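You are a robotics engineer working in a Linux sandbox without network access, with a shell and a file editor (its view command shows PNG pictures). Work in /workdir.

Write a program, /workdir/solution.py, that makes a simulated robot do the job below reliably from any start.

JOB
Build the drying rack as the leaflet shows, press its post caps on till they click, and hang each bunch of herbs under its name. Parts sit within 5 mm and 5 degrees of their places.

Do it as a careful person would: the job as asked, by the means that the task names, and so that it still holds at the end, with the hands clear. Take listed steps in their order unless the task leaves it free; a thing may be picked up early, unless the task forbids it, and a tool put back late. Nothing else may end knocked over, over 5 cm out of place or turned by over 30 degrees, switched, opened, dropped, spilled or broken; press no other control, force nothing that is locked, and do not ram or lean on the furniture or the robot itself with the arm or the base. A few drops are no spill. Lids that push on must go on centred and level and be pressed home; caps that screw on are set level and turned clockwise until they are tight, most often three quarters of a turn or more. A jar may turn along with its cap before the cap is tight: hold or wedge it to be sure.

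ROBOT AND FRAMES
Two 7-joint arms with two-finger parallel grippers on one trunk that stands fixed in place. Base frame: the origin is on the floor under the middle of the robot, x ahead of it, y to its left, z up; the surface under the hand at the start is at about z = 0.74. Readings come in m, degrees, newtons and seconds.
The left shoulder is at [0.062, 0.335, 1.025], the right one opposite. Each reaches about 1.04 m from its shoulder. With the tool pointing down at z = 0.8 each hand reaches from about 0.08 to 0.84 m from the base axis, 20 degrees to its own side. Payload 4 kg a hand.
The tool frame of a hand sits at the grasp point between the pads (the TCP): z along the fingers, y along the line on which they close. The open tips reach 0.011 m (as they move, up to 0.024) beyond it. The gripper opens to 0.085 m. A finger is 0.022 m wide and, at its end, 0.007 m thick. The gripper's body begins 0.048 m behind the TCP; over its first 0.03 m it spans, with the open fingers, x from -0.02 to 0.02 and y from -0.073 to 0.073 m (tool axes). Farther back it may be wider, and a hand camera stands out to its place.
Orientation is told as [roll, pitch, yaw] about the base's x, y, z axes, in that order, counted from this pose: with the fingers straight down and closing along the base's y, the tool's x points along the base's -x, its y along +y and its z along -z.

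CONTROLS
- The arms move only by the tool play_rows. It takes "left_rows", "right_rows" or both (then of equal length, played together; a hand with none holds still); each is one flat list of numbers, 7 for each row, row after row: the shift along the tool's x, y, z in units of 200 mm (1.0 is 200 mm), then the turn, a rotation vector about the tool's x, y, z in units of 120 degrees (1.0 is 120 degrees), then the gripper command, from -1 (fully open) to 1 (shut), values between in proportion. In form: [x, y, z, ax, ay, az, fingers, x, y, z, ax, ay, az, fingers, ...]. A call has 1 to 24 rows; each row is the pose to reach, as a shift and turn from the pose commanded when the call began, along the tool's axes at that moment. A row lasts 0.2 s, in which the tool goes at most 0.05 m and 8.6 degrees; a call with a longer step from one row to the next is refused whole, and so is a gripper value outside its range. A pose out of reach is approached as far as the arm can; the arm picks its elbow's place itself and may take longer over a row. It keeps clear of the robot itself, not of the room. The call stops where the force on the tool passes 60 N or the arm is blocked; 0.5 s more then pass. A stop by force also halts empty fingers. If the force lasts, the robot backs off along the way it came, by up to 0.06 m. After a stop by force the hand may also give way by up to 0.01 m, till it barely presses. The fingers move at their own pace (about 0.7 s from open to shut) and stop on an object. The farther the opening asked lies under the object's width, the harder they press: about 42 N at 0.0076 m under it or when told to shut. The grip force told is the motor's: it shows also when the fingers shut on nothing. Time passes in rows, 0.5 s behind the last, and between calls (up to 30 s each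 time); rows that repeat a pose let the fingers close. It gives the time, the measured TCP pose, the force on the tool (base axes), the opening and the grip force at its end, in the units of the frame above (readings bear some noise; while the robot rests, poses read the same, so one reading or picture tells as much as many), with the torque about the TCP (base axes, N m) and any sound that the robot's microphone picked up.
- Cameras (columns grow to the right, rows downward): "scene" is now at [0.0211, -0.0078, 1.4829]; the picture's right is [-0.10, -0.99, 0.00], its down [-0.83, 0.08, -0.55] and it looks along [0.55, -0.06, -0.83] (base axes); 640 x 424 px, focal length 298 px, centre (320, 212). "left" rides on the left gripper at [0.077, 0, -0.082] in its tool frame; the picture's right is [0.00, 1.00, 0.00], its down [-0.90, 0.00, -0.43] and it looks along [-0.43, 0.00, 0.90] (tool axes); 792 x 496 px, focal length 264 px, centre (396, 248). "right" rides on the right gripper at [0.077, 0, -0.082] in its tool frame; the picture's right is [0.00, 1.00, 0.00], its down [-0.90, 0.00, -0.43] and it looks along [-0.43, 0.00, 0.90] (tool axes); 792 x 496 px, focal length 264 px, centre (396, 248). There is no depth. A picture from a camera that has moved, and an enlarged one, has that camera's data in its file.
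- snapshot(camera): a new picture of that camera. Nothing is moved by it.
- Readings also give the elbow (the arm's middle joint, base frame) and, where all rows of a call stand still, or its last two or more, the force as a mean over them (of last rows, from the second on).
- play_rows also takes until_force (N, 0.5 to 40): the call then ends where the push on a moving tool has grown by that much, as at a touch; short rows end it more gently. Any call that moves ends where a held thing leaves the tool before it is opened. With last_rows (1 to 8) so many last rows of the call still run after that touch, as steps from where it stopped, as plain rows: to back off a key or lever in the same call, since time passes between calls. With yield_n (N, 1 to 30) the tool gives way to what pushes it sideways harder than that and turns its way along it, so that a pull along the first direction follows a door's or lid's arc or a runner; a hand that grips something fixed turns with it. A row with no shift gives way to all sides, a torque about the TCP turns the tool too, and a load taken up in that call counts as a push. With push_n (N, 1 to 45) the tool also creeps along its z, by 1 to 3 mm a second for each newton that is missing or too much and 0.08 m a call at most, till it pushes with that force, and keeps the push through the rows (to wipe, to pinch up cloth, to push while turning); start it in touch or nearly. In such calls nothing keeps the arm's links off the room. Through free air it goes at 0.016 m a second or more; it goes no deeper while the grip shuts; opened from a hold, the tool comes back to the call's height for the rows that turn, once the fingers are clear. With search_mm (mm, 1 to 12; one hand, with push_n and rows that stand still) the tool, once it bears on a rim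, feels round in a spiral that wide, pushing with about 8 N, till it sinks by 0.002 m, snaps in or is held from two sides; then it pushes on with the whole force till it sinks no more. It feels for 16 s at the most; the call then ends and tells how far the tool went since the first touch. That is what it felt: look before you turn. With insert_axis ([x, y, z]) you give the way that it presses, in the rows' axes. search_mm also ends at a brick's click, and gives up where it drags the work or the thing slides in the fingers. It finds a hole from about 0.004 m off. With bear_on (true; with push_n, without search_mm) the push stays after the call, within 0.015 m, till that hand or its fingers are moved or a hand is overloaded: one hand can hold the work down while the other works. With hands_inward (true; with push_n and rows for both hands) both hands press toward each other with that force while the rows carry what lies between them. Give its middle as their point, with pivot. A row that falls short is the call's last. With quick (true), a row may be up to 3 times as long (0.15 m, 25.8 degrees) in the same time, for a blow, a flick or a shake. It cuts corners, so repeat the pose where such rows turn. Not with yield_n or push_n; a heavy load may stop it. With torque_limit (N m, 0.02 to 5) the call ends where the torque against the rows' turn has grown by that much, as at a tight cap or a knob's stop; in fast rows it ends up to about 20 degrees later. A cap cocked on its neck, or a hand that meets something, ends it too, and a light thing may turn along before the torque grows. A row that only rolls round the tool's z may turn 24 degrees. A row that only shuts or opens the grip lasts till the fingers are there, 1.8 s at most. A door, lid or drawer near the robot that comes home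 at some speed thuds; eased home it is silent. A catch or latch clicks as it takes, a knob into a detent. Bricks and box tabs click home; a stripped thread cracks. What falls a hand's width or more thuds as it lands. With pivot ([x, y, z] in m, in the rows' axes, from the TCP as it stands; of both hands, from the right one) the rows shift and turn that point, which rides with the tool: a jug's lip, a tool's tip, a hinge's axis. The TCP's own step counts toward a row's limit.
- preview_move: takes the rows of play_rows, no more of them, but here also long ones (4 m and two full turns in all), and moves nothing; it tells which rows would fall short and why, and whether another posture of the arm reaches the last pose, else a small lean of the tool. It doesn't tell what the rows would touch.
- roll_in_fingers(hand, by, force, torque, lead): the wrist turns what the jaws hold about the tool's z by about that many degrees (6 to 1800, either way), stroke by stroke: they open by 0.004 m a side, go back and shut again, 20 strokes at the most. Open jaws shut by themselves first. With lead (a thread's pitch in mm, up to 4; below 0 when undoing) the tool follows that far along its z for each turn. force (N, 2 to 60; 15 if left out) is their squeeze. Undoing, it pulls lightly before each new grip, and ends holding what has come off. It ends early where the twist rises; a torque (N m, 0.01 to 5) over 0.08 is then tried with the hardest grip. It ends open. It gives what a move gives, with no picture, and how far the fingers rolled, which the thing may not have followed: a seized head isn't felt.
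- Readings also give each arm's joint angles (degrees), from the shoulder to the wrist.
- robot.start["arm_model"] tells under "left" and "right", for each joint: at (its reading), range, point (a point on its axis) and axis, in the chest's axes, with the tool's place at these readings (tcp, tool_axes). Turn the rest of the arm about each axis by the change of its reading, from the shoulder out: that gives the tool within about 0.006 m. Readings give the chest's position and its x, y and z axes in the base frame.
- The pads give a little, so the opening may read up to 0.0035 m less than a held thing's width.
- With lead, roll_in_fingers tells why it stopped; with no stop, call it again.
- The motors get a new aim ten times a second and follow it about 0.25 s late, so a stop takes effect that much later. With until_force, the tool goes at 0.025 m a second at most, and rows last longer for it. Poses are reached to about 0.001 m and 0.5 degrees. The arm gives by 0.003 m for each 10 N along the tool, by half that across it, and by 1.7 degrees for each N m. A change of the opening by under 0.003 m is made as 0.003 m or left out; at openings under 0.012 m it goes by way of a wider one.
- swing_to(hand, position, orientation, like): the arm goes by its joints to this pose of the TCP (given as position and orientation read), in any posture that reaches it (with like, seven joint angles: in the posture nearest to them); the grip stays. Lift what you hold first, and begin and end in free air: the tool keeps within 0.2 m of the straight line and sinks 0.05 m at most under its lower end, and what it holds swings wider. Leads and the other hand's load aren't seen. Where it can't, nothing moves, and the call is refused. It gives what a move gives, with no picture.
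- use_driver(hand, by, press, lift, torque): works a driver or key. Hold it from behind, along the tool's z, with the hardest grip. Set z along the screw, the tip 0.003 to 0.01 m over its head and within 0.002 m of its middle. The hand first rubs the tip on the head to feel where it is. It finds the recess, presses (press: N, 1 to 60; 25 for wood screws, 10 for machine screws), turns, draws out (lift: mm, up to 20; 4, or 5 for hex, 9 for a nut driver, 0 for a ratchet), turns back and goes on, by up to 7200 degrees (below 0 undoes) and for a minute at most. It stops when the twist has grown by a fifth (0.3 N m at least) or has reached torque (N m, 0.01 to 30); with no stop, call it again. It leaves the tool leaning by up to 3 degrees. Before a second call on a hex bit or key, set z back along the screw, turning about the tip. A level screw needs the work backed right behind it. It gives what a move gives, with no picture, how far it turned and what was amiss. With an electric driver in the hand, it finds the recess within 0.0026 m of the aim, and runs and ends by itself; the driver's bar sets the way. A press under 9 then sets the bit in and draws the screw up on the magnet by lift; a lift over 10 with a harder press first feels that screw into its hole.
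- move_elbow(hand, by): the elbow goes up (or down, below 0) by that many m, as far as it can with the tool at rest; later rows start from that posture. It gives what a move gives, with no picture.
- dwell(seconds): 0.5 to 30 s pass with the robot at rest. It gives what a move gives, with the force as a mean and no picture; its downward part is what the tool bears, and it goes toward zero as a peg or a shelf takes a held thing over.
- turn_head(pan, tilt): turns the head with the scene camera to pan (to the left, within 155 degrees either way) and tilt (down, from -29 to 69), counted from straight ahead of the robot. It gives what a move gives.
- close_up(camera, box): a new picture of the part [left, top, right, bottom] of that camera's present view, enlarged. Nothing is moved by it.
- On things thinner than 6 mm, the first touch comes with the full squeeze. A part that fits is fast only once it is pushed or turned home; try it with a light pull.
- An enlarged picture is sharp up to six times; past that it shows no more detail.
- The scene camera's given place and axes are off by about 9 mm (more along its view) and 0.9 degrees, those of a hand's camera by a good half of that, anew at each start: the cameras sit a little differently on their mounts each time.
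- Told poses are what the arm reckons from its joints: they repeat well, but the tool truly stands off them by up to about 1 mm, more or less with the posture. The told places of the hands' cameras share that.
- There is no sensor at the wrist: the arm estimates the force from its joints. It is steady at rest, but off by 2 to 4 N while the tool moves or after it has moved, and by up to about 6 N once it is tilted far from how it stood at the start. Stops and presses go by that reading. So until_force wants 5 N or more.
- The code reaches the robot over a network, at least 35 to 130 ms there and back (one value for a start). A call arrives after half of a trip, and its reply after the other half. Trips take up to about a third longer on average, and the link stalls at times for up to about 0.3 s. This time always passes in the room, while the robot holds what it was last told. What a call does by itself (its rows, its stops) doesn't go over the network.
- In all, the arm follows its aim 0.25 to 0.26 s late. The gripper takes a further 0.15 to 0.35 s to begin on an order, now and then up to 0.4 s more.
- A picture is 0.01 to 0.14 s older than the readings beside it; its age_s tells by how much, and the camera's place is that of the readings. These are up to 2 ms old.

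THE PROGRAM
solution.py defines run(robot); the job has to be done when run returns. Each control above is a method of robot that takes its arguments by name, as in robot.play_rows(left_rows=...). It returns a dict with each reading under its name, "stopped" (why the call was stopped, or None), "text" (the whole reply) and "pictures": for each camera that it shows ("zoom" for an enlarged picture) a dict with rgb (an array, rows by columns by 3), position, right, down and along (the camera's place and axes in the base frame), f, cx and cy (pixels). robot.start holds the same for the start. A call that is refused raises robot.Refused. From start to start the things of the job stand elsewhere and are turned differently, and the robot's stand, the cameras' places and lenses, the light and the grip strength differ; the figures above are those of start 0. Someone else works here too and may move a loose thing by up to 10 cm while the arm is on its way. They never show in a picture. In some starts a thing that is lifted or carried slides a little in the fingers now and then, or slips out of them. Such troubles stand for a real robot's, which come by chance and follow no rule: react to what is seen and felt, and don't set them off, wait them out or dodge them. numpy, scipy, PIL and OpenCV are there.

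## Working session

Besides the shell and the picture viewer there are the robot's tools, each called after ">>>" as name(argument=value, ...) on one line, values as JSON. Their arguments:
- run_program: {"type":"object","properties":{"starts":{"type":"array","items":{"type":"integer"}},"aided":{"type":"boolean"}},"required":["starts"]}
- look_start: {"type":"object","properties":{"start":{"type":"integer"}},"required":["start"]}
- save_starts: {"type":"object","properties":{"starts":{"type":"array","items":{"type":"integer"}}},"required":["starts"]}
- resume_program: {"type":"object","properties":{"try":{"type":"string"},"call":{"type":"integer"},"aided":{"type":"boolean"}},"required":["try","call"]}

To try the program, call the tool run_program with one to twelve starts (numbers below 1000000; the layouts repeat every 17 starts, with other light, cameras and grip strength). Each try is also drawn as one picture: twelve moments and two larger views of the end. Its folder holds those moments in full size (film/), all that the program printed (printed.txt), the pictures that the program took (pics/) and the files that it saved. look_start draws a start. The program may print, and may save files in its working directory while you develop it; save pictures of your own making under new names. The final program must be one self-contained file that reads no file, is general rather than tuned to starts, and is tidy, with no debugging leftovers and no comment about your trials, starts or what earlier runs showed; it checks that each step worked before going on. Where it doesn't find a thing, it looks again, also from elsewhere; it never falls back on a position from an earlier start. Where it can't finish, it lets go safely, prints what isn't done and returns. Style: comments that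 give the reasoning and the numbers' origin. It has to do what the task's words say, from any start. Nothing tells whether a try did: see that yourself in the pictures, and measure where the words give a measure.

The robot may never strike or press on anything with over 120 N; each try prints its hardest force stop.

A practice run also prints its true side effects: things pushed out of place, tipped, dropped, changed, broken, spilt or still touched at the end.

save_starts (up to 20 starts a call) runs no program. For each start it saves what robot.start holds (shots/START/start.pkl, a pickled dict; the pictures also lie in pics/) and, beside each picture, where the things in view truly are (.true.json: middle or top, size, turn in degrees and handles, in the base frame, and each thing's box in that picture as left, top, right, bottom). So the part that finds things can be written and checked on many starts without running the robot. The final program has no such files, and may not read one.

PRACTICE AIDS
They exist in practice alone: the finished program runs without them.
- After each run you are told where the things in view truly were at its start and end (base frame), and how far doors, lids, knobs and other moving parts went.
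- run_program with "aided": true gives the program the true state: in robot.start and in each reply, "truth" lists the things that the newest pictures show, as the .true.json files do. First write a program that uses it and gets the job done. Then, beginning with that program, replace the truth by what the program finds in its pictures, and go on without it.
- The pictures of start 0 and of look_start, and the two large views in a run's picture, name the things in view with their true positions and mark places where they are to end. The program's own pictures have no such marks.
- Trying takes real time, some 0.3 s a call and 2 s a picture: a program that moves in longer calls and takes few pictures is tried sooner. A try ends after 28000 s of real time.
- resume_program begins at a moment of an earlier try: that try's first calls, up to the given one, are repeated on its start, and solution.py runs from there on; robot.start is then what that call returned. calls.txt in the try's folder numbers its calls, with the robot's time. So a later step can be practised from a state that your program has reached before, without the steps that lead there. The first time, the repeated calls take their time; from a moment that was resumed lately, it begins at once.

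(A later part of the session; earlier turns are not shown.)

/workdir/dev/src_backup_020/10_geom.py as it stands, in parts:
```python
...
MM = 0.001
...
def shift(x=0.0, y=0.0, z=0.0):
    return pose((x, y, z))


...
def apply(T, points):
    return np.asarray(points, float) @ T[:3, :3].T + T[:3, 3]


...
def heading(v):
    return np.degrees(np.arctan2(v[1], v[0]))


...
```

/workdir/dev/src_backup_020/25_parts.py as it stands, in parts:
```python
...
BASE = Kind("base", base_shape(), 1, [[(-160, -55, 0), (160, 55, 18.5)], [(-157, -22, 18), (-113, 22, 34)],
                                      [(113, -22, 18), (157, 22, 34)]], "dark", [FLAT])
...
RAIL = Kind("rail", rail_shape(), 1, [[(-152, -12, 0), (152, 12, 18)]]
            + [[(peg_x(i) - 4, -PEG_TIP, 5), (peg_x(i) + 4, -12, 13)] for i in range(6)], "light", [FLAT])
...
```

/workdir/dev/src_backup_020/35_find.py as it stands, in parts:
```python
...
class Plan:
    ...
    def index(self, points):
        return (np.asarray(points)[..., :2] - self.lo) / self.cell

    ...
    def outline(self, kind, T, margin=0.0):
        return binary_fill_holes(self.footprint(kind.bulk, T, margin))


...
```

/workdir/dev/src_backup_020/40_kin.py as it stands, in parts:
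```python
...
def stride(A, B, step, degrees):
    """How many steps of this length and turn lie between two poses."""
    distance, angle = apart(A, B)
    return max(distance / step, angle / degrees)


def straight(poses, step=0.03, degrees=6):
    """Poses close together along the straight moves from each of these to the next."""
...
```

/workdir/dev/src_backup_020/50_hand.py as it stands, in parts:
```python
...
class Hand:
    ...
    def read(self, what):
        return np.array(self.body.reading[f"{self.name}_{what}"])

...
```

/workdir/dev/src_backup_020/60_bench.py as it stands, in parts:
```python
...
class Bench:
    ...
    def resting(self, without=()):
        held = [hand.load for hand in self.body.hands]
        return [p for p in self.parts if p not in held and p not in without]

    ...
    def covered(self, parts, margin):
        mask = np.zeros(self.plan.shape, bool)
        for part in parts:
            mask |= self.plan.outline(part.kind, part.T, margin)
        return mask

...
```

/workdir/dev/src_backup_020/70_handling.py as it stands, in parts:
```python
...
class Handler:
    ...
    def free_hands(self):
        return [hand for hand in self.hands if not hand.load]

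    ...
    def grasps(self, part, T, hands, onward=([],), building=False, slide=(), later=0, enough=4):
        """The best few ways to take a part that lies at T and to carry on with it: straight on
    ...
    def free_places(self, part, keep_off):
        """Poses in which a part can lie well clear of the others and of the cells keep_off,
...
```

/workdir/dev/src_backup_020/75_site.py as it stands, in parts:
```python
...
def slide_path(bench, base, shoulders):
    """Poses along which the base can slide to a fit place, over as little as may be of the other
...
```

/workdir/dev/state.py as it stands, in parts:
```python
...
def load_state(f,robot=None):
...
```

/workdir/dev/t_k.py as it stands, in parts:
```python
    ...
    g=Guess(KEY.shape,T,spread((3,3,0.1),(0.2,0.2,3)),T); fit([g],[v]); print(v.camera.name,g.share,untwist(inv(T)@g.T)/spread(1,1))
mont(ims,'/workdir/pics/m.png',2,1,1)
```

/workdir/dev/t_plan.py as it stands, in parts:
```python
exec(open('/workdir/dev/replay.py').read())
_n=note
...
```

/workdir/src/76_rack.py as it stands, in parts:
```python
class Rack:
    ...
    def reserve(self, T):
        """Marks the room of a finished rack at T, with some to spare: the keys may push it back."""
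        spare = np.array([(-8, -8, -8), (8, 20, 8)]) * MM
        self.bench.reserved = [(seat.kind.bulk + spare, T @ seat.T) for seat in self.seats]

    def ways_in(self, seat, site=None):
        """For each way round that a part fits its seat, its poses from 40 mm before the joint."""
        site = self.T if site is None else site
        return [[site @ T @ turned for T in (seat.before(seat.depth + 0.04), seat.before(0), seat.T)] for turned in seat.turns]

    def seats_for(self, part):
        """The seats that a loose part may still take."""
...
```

```bash
cd /workdir && cat dev/load.py; cat dev/tail.py; cat dev/t_plan.py | head -60; cat > dev/t_as.py <<'EOF'
exec(open('/workdir/dev/replay.py').read())
B=load_state(sys.argv[1]); b=B.bench; base=B.rack.base
shoulders=[h.chain.shoulder for h in B.hands]
path=slide_path(b,base,shoulders)
swept=np.any([b.plan.outline(BASE,T,2*MM) for T in straight(path,0.01,3)],axis=0)
s2=swept|b.plan.outline(BASE,path[-1],0.02)
img=np.zeros(b.plan.shape+(3,),np.uint8); img[b.top]=(90,60,30); img[s2]=(40,90,40); img[swept]=(40,130,40)
for p in b.parts: img[b.covered([p],0)]=(200,200,200) if not (b.covered([p],0)&s2).any() else (0,0,255)
in_way=[p for p in b.resting([base]) if (b.covered([p],0)&s2).any()]
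part=min(in_way,key=lambda p:p.kind is RAIL)
B.rack.reserve(path[-1])
fp=B.free_places(part,s2); print(len(fp))
for T in fp: 
    i=np.rint(b.plan.index(apply(T,part.kind.middle))).astype(int); img[i[0],i[1]]=(0,255,255)
cv2.imwrite('pics/m.png',cv2.resize(img[::-1,::-1],None,fx=2.5,fy=2.5,interpolation=cv2.INTER_NEAREST))
seats=B.rack.seats_for(part); onward=B.rack.ways_in(seats[0],path[-1]); later=B.rack.seats.index(seats[-1])
print('take only',[(g.hand.name,round(g.cost,1)) for g in B.grasps(part,part.T,B.hands)])
tried=[]
for T in fp:
    if any(stride(T,U,0.06,20)<1 for U in tried): continue
    tried.append(T)
    g=B.grasps(part,part.T,B.free_hands(),[[shift(z=0.05)@T,T]],enough=2)
    a=B.grasps(part,T,B.hands,onward,True,later=later,enough=2)
    print(apply(T,part.kind.middle),round(heading(T[:,0])),[(x.hand.name,round(x.cost,1)) for x in g[:1]],[(x.hand.name,round(x.cost,1)) for x in a[:1]])
    if len(tried)>30: break
EOF
python3 dev/t_as.py runs/020_start33/state_15.pkl
```

```text
import pickle,sys,glob,time,json
for f in sorted(glob.glob('/workdir/src/[1-9]*.py')): exec(compile(open(f).read(),f,'exec'))
sys.path.insert(0,'/workdir/dev'); from mont import mont
np.set_printoptions(suppress=True,precision=2,linewidth=170)
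R0=np.diag([-1.,1,-1])
def toolof(r,h): return pose(r[h+'_position'],Rotation.from_euler('xyz',r[h+'_orientation'],degrees=True).as_matrix()@R0)
def overlay(v,items,scale=1):
    im=np.clip(255*(v.smooth[:,:,::-1]/255)**0.8,0,255).astype(np.uint8).copy()
    if scale!=1: im=cv2.resize(im,None,fx=scale,fy=scale,interpolation=cv2.INTER_CUBIC)
    for s,T in items:
        e=Edges(v,s,T,1.5*MM,[o for o in items if o[1] is not T])
        if not len(e.uv): continue
        p,w=e.nearest(0*e.step,0.35*MM)
        for uv,ww in zip(e.uv,w): cv2.circle(im,tuple(int(round(((c+.5)*scale-.5)*16)) for c in uv),16,(0,255,0) if ww>.25 else (0,0,255),-1,cv2.LINE_AA,4)
    return im
exec(open('/workdir/dev/state.py').read())
import time as _tm, traceback as _tb, json as _js
np.set_printoptions(suppress=True,precision=2,linewidth=200)
_L=[]; _S={'t':0,'pics':0,'base':0}; _F=open('notes.txt','w')
def note(*a):
    print(f'[{len(_L)+_S["base"]} {_S["t"]:.0f}s]',*[round(float(x),2) if isinstance(x,(float,np.floating)) else x for x in a],file=_F,flush=True)
    if a[0]=='TROUBLE':
        _S['troubles']=_S.get('troubles',0)+1
        if _S['troubles']>_CFG.get('troubles',5): raise _Stop()
class _Stop(Exception): pass
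def checkpoint(b):
    n=len(_L)+_S['base']; dump_state(b,f'state_{n}.pkl'); note('CHECKPOINT',len(b.rack.built()))
    if _CFG.get('stop') is not None and len(b.rack.built())>=_CFG['stop'] and b.bench.reserved: raise _Stop()
def _light(r):
    r=dict(r); r['pictures']={k:{a:b for a,b in p.items() if a!='rgb'} for k,p in r.get('pictures',{}).items()}; return r
class _Proxy:
    def __init__(s,robot): s._r=robot; s.start=robot.start; s.Refused=robot.Refused
    def __getattr__(s,name):
        def f(**kw):
            try: r=getattr(s._r,name)(**kw)
            except s.Refused as e:
                _L.append((name,kw,dict(refused=str(e)))); note('REFUSED',e); raise
            _S['t']=r.get('time',_S['t']); _S['pics']+=bool(r.get('pictures'))
            _L.append((name,kw,_light(r)))
            odd=[l for l in r.get('text','').split('\n') if not l.startswith(('left_','right_','time','chest','head pan','left joints','right joints','taken','stopped in row','stops so far')) and 'cx and cy' not in l] if 'time' in r else []
            if r.get('stopped') and 'as much as was asked' not in str(r['stopped']): odd.append(str(r['stopped']))
            if odd: note('REPLY',' | '.join(odd)[:300])
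            return r
        return f
_run=run
def run(robot):
    t0=_tm.time(); c0=_tm.process_time(); P=_Proxy(robot)
    try:
        if _CFG.get('resume'):
            b=load_state(_CFG['resume'],P); _S['base']=int(_CFG['resume'].split('_')[-1][:-4]); b.work(); b.stand_down()
        else: _run(P)
    except _Stop: pass
    except Exception: print(_tb.format_exc()[-150:]); note(_tb.format_exc())
    finally:
        _pk.dump((_light(robot.start),_L),open('log.pkl','wb'))
        print('real',round(_tm.time()-t0),'cpu',round(_tm.process_time()-c0),'calls',len(_L),_S)
def _overlay(v,items,others=()):
    im=np.clip(255*(v.smooth[:,:,::-1]/255)**0.8,0,255).astype(np.uint8).copy()
    for s,T,keep in items:
        e=Edges(v,s,T,1.5*MM,[o[:2] for o in items if o[1] is not T]+list(others),keep)
        if not len(e.uv): continue
        p,w=e.nearest(0*e.step,0.35*MM)
        for uv,ww in zip(e.uv,w): cv2.circle(im,tuple(int(round(c*16)) for c in uv),16,(0,255,0) if ww>.25 else (0,0,255),-1,cv2.LINE_AA,4)
    return im
def show(views,guesses,others=(),watcher=None,eye=None):
    t=_tm.process_time(); ims=[]
    for v in views:
        v=copy.copy(v)
        if v.camera is watcher: v.T=v.T@eye.T
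        ims.append(_overlay(v,[(g.shape,g.T,g.keep) for g in guesses],others))
    cv2.imwrite(f'fit_{len(_L)+_S["base"]:04d}.jpg',np.hstack(ims),[cv2.IMWRITE_JPEG_QUALITY,88])
exec(open('/workdir/dev/replay.py').read())
_n=note
for a in sys.argv[1:]:
    d=f'/workdir/runs/010_start{a}'
    body,V=all_views(d); B=Builder(Replay(d)); B.body=body; B.hands=body.hands; b=B.bench=Bench(body)
    note=lambda *a:None
    b.sketch(V[0]); b.take_stock(V[1:5]); b.furnish(V[1:5]); print(a,[k.name for k in b.missing()])
    dump_state(B,f'/workdir/dev/s{a}.pkl')
214
take only [('left', np.float64(0.6)), ('left', np.float64(0.7)), ('left', np.float64(0.9)), ('left', np.float64(0.9))]
[0.87 0.22 0.75] 1 [('left', np.float64(4.3))] []
[0.87 0.22 0.75] -179 [('left', np.float64(5.9))] []
[0.87 0.32 0.75] 61 [('left', np.float64(6.9))] []
[0.87 0.32 0.75] -119 [('left', np.float64(7.5))] []
[0.87 0.27 0.75] 31 [('left', np.float64(4.4))] []
[0.87 0.27 0.75] -149 [('left', np.float64(5.4))] []
[0.89 0.32 0.75] 91 [] []
[0.89 0.33 0.75] -89 [] []
[0.93 0.34 0.75] 121 [] []
[0.93 0.34 0.75] -59 [] []
[0.94 0.23 0.75] 121 [] []
[0.94 0.24 0.75] -59 [] []
[0.94 0.29 0.75] 91 [] []
[0.94 0.29 0.75] -89 [] []
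[0.94 0.36 0.75] 91 [] []
[0.94 0.36 0.75] -89 [] []
[0.91 0.18 0.75] 151 [] []
[0.91 0.18 0.75] -29 [('left', np.float64(5.0))] []
[0.91 0.38 0.75] 61 [('left', np.float64(9.8))] []
[0.91 0.38 0.75] -119 [] []
[0.93 0.29 0.75] 61 [] []
[0.93 0.29 0.75] -119 [] []
[0.89 0.43 0.75] 151 [('left', np.float64(6.1))] []
[0.89 0.43 0.75] -29 [('left', np.float64(4.6))] []
[1.   0.23 0.75] 91 [] []
[1.   0.24 0.75] -89 [] []
```

View /workdir/pics/m.png

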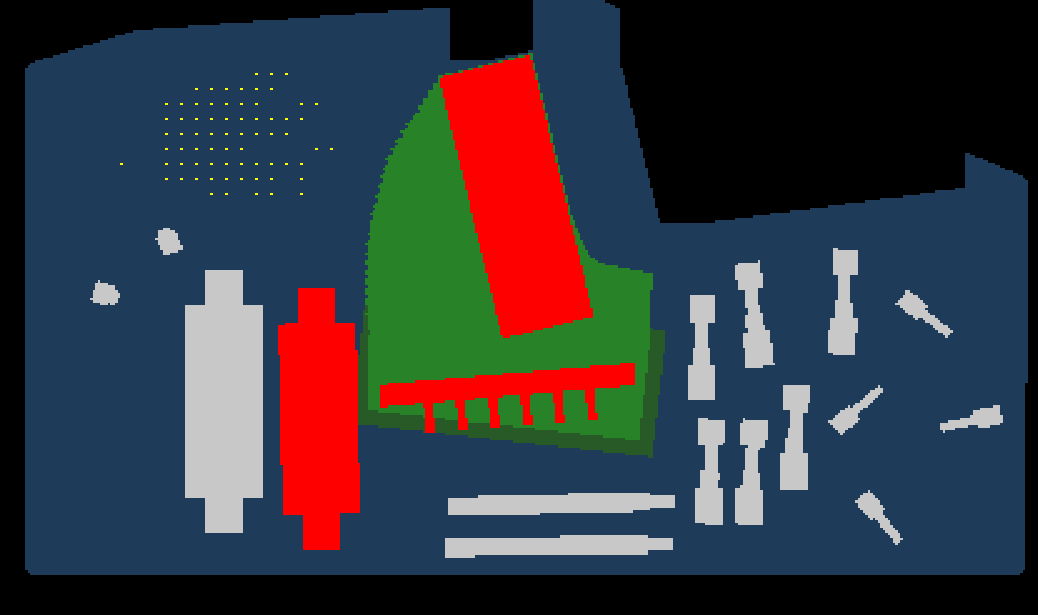

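```bash
cd /workdir && cat src/10_geom.py | head -40; grep -n "out of reach" runs/020_start26/notes.txt | cut -c1-400; grep -n "def tip_reach" -A8 src/*.py; cat src/30_fit.py
```

```text
import copy
import itertools
from collections import Counter
from contextlib import suppress

import cv2
import numpy as np
from scipy.ndimage import binary_dilation, binary_fill_holes, binary_opening, distance_transform_edt, label
from scipy.optimize import linear_sum_assignment
from scipy.sparse import csr_matrix
from scipy.sparse.csgraph import dijkstra
from scipy.spatial.distance import cdist
from scipy.spatial.transform import Rotation

MM = 0.001
X, Y, Z = np.eye(3)


# ---------------------------------------------------------------- poses (4 x 4 matrices)

def pose(p=(0, 0, 0), R=np.eye(3)):
    T = np.eye(4)
    T[:3, :3], T[:3, 3] = R, p
    return T


def shift(x=0.0, y=0.0, z=0.0):
    return pose((x, y, z))


def turn(axis, degrees):
    return pose(R=Rotation.from_rotvec(np.radians(degrees) * np.asarray(axis, float)).as_matrix())


def inv(T):
    return pose(-T[:3, :3].T @ T[:3, 3], T[:3, :3].T)


def apply(T, points):
    return np.asarray(points, float) @ T[:3, :3].T + T[:3, 3]
370:[570 1003s] REPLY right hand out of reach, approached as far as the arm can: row 6 (row 6: joint 4, 6 at its end (1 is at the shoulder); short by 0.001 m and 4.0 degrees)
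371:[571 1004s] REPLY right hand out of reach, approached as far as the arm can: row 2 (row 2: joint 4, 6 at its end (1 is at the shoulder); short by 0.004 m and 0.0 degrees)
src/20_shape.py:106:def tip_reach(opening):
src/20_shape.py-107-    """How far the finger tips stand beyond the TCP: they swing forward as they close, on
src/20_shape.py-108-    links of 57 mm, from 11 mm when open to 24 mm."""
src/20_shape.py-109-    return np.sqrt(0.057 ** 2 - (opening / 2 - 0.006) ** 2) - 0.0328
src/20_shape.py-110-
src/20_shape.py-111-
src/20_shape.py-112-def finger_boxes(opening):
src/20_shape.py-113-    """Pads, links and palm of a gripper as boxes in its tool frame."""
src/20_shape.py-114-    y, z = opening / 2, tip_reach(opening)
# ---------------------------------------------------------------- pictures and edge fitting

def camera_pose(picture):
    axes = np.array([picture["right"], picture["down"], picture["along"]]).T
    return pose(picture["position"], Rotation.from_matrix(axes).as_matrix())


def unblocked(points, eye):
    return np.zeros(len(points), bool)


class View:
    """A picture with its camera. mount corrects the camera's told place; blocked tells which
    points the robot itself hides."""

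    def __init__(self, camera, picture, mount=np.eye(4), blocked=unblocked):
        self.camera, self.blocked = camera, blocked
        self.T = camera_pose(picture) @ mount
        self.f, self.centre = picture["f"], np.array([picture["cx"], picture["cy"]]) - 0.5
        self.smooth = cv2.GaussianBlur(np.asarray(picture["rgb"], np.float32), (0, 0), 0.7)
        self.size = np.array(self.smooth.shape[1::-1])

    @property
    def eye(self):
        return self.T[:3, 3]

    def project(self, points, T=None):
        """Pixels and depths of points, for the camera at T if given."""
        c = apply(inv(self.T if T is None else T), points)
        return self.f * c[..., :2] / np.maximum(c[..., 2:], 1e-3) + self.centre, c[..., 2]

    def shows(self, points, border=3):
        uv, depth = self.project(points)
        seen = (depth > 0.03) & (uv > border).all(-1) & (uv < self.size - 1 - border).all(-1)
        seen[seen] = ~self.blocked(points[seen], self.eye)
        return seen

    def at(self, image, uv):
        """Values of an image of this view at any array of pixels."""
        flat = uv.reshape(-1, 2).astype(np.float32)
        count = len(flat)
        flat = np.resize(flat, (count // 1000 + 1, 1000, 2))  # OpenCV limits a map's sides
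        values = cv2.remap(image, flat, None, cv2.INTER_LINEAR, borderMode=cv2.BORDER_REPLICATE)
        return values.reshape(flat.size // 2, -1)[:count].reshape(uv.shape[:-1] + image.shape[2:])


class Edges:
    """Short pieces of a shape's visible edges in one view, each with the picture's edge
    strength along a line across it, out to reach (m at the part) on either side."""

    STEPS = 41  # samples on each line

    def __init__(self, view, shape, T, reach, others=(), keep=None):
        self.view = view
        eye = apply(inv(T), view.eye)
        a, b = shape.edges(eye)
        # Pieces of about 10 pixels, but 2 to 8 mm: long enough to average the grain away.
        piece = np.clip(10 * np.linalg.norm((a + b) / 2 - eye, axis=1) / view.f, 2 * MM, 8 * MM)
        counts = np.maximum(1, np.linalg.norm(b - a, axis=1) // piece).astype(int)
        edge = np.repeat(np.arange(len(a)), counts)
        part = np.concatenate([(np.arange(n) + 0.5) / n for n in counts])
        half = ((b - a) / counts[:, None] * 0.35)[edge]
        points = a[edge] + part[:, None] * (b - a)[edge]
        if keep is not None:
            points, half = points[keep(points)], half[keep(points)]
        world = apply(T, points)
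        seen = view.shows(world, 6)
        seen[seen] = ~hidden(shape.boxes, (points + 1.2 * MM * unit(eye - points))[seen], eye, 0.25 * MM)
        for other, place in others:
            near = apply(inv(place), world[seen] + 1.2 * MM * unit(view.eye - world[seen]))
            seen[seen] = ~hidden(other.boxes, near, apply(inv(place), view.eye))
        uv, depth = view.project(world)
        along = view.project(apply(T, points + half))[0] - uv
        seen &= np.linalg.norm(along, axis=1) > 0.14 * view.f * np.linalg.norm(half, axis=1) / np.abs(depth)
        self.points, self.uv, along = points[seen], uv[seen], along[seen]
        self.normal = unit(along)[:, ::-1] * (1, -1)
        self.pixel = depth[seen] / view.f  # size of a pixel at each piece, m
        self.step = np.maximum(reach / self.pixel / (self.STEPS // 2), 0.25)  # pixels
        self.strength = self.profiles(along) if seen.any() else np.zeros((0, self.STEPS))

    def profiles(self, along):
        offsets = np.arange(self.STEPS) - self.STEPS // 2
        line = self.uv[:, None] + (self.step[:, None] * offsets)[..., None] * self.normal[:, None]
        gap = (np.maximum(self.step, 1.0)[:, None] * self.normal)[:, None]
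        ahead, behind = (sum(self.view.at(self.view.smooth, line + t * along[:, None] + side)
                             for t in np.linspace(-1, 1, 5)) / 5 for side in (gap, -gap))
        # Taken relative to the light about it, an edge is as strong in the shade as in the sun.
        r, g, b = ((ahead - behind) / (ahead.mean(1, keepdims=True) + 14)).transpose(2, 0, 1)
        return np.sqrt(((r + g + b) / 3) ** 2 + (r - b) ** 2 + (g - (r + b) / 2) ** 2)

    def offsets(self, T, camera):
        """Where the pieces fall on their lines (pixels) for these poses of part and camera."""
        uv = self.view.project(apply(T, self.points), camera)[0]
        return np.sum((uv - self.uv) * self.normal, axis=1)

    def nearest(self, offsets, width):
        """The edge that best suits each piece, as an offset, with a weight from 0 to 1. Strong
        edges count more, and those further off than width (m) less."""
        g = self.strength
        mid = g[:, 1:-1]
        peak = (mid > g[:, :-2]) & (mid >= g[:, 2:])
        fine = 0.5 * (g[:, :-2] - g[:, 2:]) / np.minimum(g[:, :-2] - 2 * mid + g[:, 2:], -1e-6)
        place = (np.arange(1, self.STEPS - 1) - self.STEPS // 2 + np.clip(fine, -1, 1)) * self.step[:, None]
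        width = np.maximum(width / self.pixel, 0.7)[:, None]
        worth = peak * mid ** 2 / (mid ** 2 + 0.12 ** 2) / (1 + ((place - offsets[:, None]) / width) ** 2) ** 2
        best = worth.argmax(1)[:, None]
        return np.take_along_axis(place, best, 1)[:, 0], np.take_along_axis(worth, best, 1)[:, 0]

    @property
    def noise(self):
        """Scatter of a measured edge in pixels: a third of a pixel, and 0.15 mm for its easing."""
        return np.hypot(0.35, 0.15 * MM / self.pixel)


def slopes(function, count):
    """Derivatives at zero of a function of so many small numbers."""
    value = function(np.zeros(count))
    return np.array([function(1e-5 * e) - value for e in np.eye(count)]).T / 1e-5


def best_offset(edges, J, sigma):
    """Searches the range that sigma allows for the change of pose that lays most pieces on
    edges. Plain descent would settle on whichever edge happens to be next."""
    rng = np.random.default_rng(0)
    strength = np.vstack([e.strength for e in edges]).astype(np.float32)
    rows = np.arange(0, len(J), 1 + len(J) // 500)
    strength = strength / (strength + 0.2)
    J = (J / np.concatenate([e.step for e in edges])[:, None])[rows]
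    best = np.zeros(len(sigma))
    for scale, blur in ((1.0, 2.0), (0.4, 1.3), (0.15, 0.8)):
        smooth = cv2.GaussianBlur(strength, (13, 1), blur, borderType=cv2.BORDER_CONSTANT)
        tries = best + np.vstack([0 * best, rng.normal(size=(1200, len(sigma))) * sigma * scale])
        index = np.clip(np.rint(tries @ J.T).astype(int) + Edges.STEPS // 2, 0, Edges.STEPS - 1)
        score = smooth[rows, index].mean(1) * (1 - 0.01 * np.sum((tries / sigma) ** 2, axis=1))
        best = tries[score.argmax()]
    return best


class Guess:
    """A pose that fit() may improve: T may be off by sigma along and about the axes of frame.
    With a shape it is a part's pose, and keep may choose the edges to go by. Without one it is
    the correction of a camera's place, in the camera's own axes."""

    def __init__(self, shape, T, sigma, frame, keep=None):
        self.shape, self.T, self.sigma, self.frame, self.keep = shape, T, np.maximum(sigma, 1e-6), frame, keep
        self.shown = 0    # how many pieces of its edges are in view
        self.share = 0.0  # of these, how many were found where the pose puts them
        self.score = 0.0  # the same as a sum, to choose between poses that show more or fewer edges

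    def at(self, x):
        return self.frame @ twist(x) @ inv(self.frame) @ self.T

    def reach(self):
        """How far its edges may lie from where they are expected."""
        points = 0.7 * Z[None] if self.shape is None else apply(self.T, self.shape.edges(Z)[0])
        if self.keep is not None:
            points = points[self.keep(apply(inv(self.T), points))]
        lever = np.linalg.norm(apply(inv(self.frame), points), axis=1).max(initial=0)
        return 2.5 * max(self.sigma[:3].max(), lever * self.sigma[3:].max())


def fit(guesses, views, others=(), cameras=None):
    """Moves the guesses till their edges match the views. others are (shape, pose) of things
    that may hide them; cameras maps a camera to the guess of its correction."""
    cameras = cameras or {}
    unknowns = list(guesses) + list(cameras.values())
    slot = {id(u): slice(6 * i, 6 * i + 6) for i, u in enumerate(unknowns)}
    sigma = np.concatenate([u.sigma for u in unknowns])
    x = np.zeros(len(sigma))
    told = {id(v): v.T for v in views}

    def eye(view, x):
        camera = cameras.get(view.camera)
        return told[id(view)] if camera is None else told[id(view)] @ camera.at(x[slot[id(camera)]])

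    def offsets(guess, edges, x):
        return edges.offsets(guess.at(x[slot[id(guess)]]), eye(edges.view, x))

    def measure(reach):
        """All edge pieces, with how each moves with the unknowns."""
        pieces, rows = [], []
        for view in views:
            view.T = eye(view, x)
            for g in guesses:
                rest = list(others) + [(o.shape, o.at(x[slot[id(o)]])) for o in guesses if o is not g]
                edges = Edges(view, g.shape, g.at(x[slot[id(g)]]), reach(g), rest, g.keep)
                if len(edges.uv):
                    J = np.zeros((len(edges.uv), len(x)))
                    for u in filter(None, (g, cameras.get(view.camera))):
                        spot = np.eye(len(x))[slot[id(u)]]
                        J[:, slot[id(u)]] = slopes(lambda d: offsets(g, edges, x + d @ spot), 6)
                    pieces.append((g, edges))
                    rows.append(J)
        return pieces, np.vstack(rows or [np.zeros((0, len(x)))])

    def search(group, reach):
        pieces, J = measure(reach)
        for u in group:
            mine = np.abs(J[:, slot[id(u)]]).sum(1) > 0
            ends = np.cumsum([len(e.uv) for _, e in pieces])
            edges = [e for (_, e), end in zip(pieces, ends) if mine[end - 1]]
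            if edges:
                x[slot[id(u)]] += best_offset(edges, J[mine][:, slot[id(u)]], u.sigma)

    loose = [c for c in cameras.values() if c.reach() > 3 * MM]
    if loose:
        search(loose, lambda g: min(max(c.reach() for c in loose), 45 * MM))
    search(guesses, lambda g: np.clip(g.reach(), 2 * MM, 20 * MM))
    found = {}
    for reach in (3 * MM, 1.5 * MM):
        pieces, J = measure(lambda g: reach)
        if not pieces:
            break
        noise = np.concatenate([e.noise for _, e in pieces])
        for width in np.geomspace(reach / 3, 0.35 * MM, 4):
            now = [offsets(g, e, x) for g, e in pieces]
            found = {(id(g), id(e)): e.nearest(o, width) for (g, e), o in zip(pieces, now)}
            place, weight = np.hstack(list(found.values()))
            # Neighbouring pieces share their errors, so four count as one against the prior.
            w = weight / noise ** 2 / 4
            x += np.linalg.solve(J.T * w @ J + np.diag(sigma ** -2), J.T @ (w * (place - np.concatenate(now))) - x / sigma ** 2)
    for view in views:
        view.T = eye(view, x)
    for u in unknowns:
        weights = np.concatenate([w for (owner, _), (_, w) in found.items() if owner == id(u)] or [[]])
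        u.T, u.shown = u.at(x[slot[id(u)]]), len(weights)
        u.share, u.score = np.sum(weights > 0.25) / max(u.shown, 8), np.sum(weights - 0.3)
```

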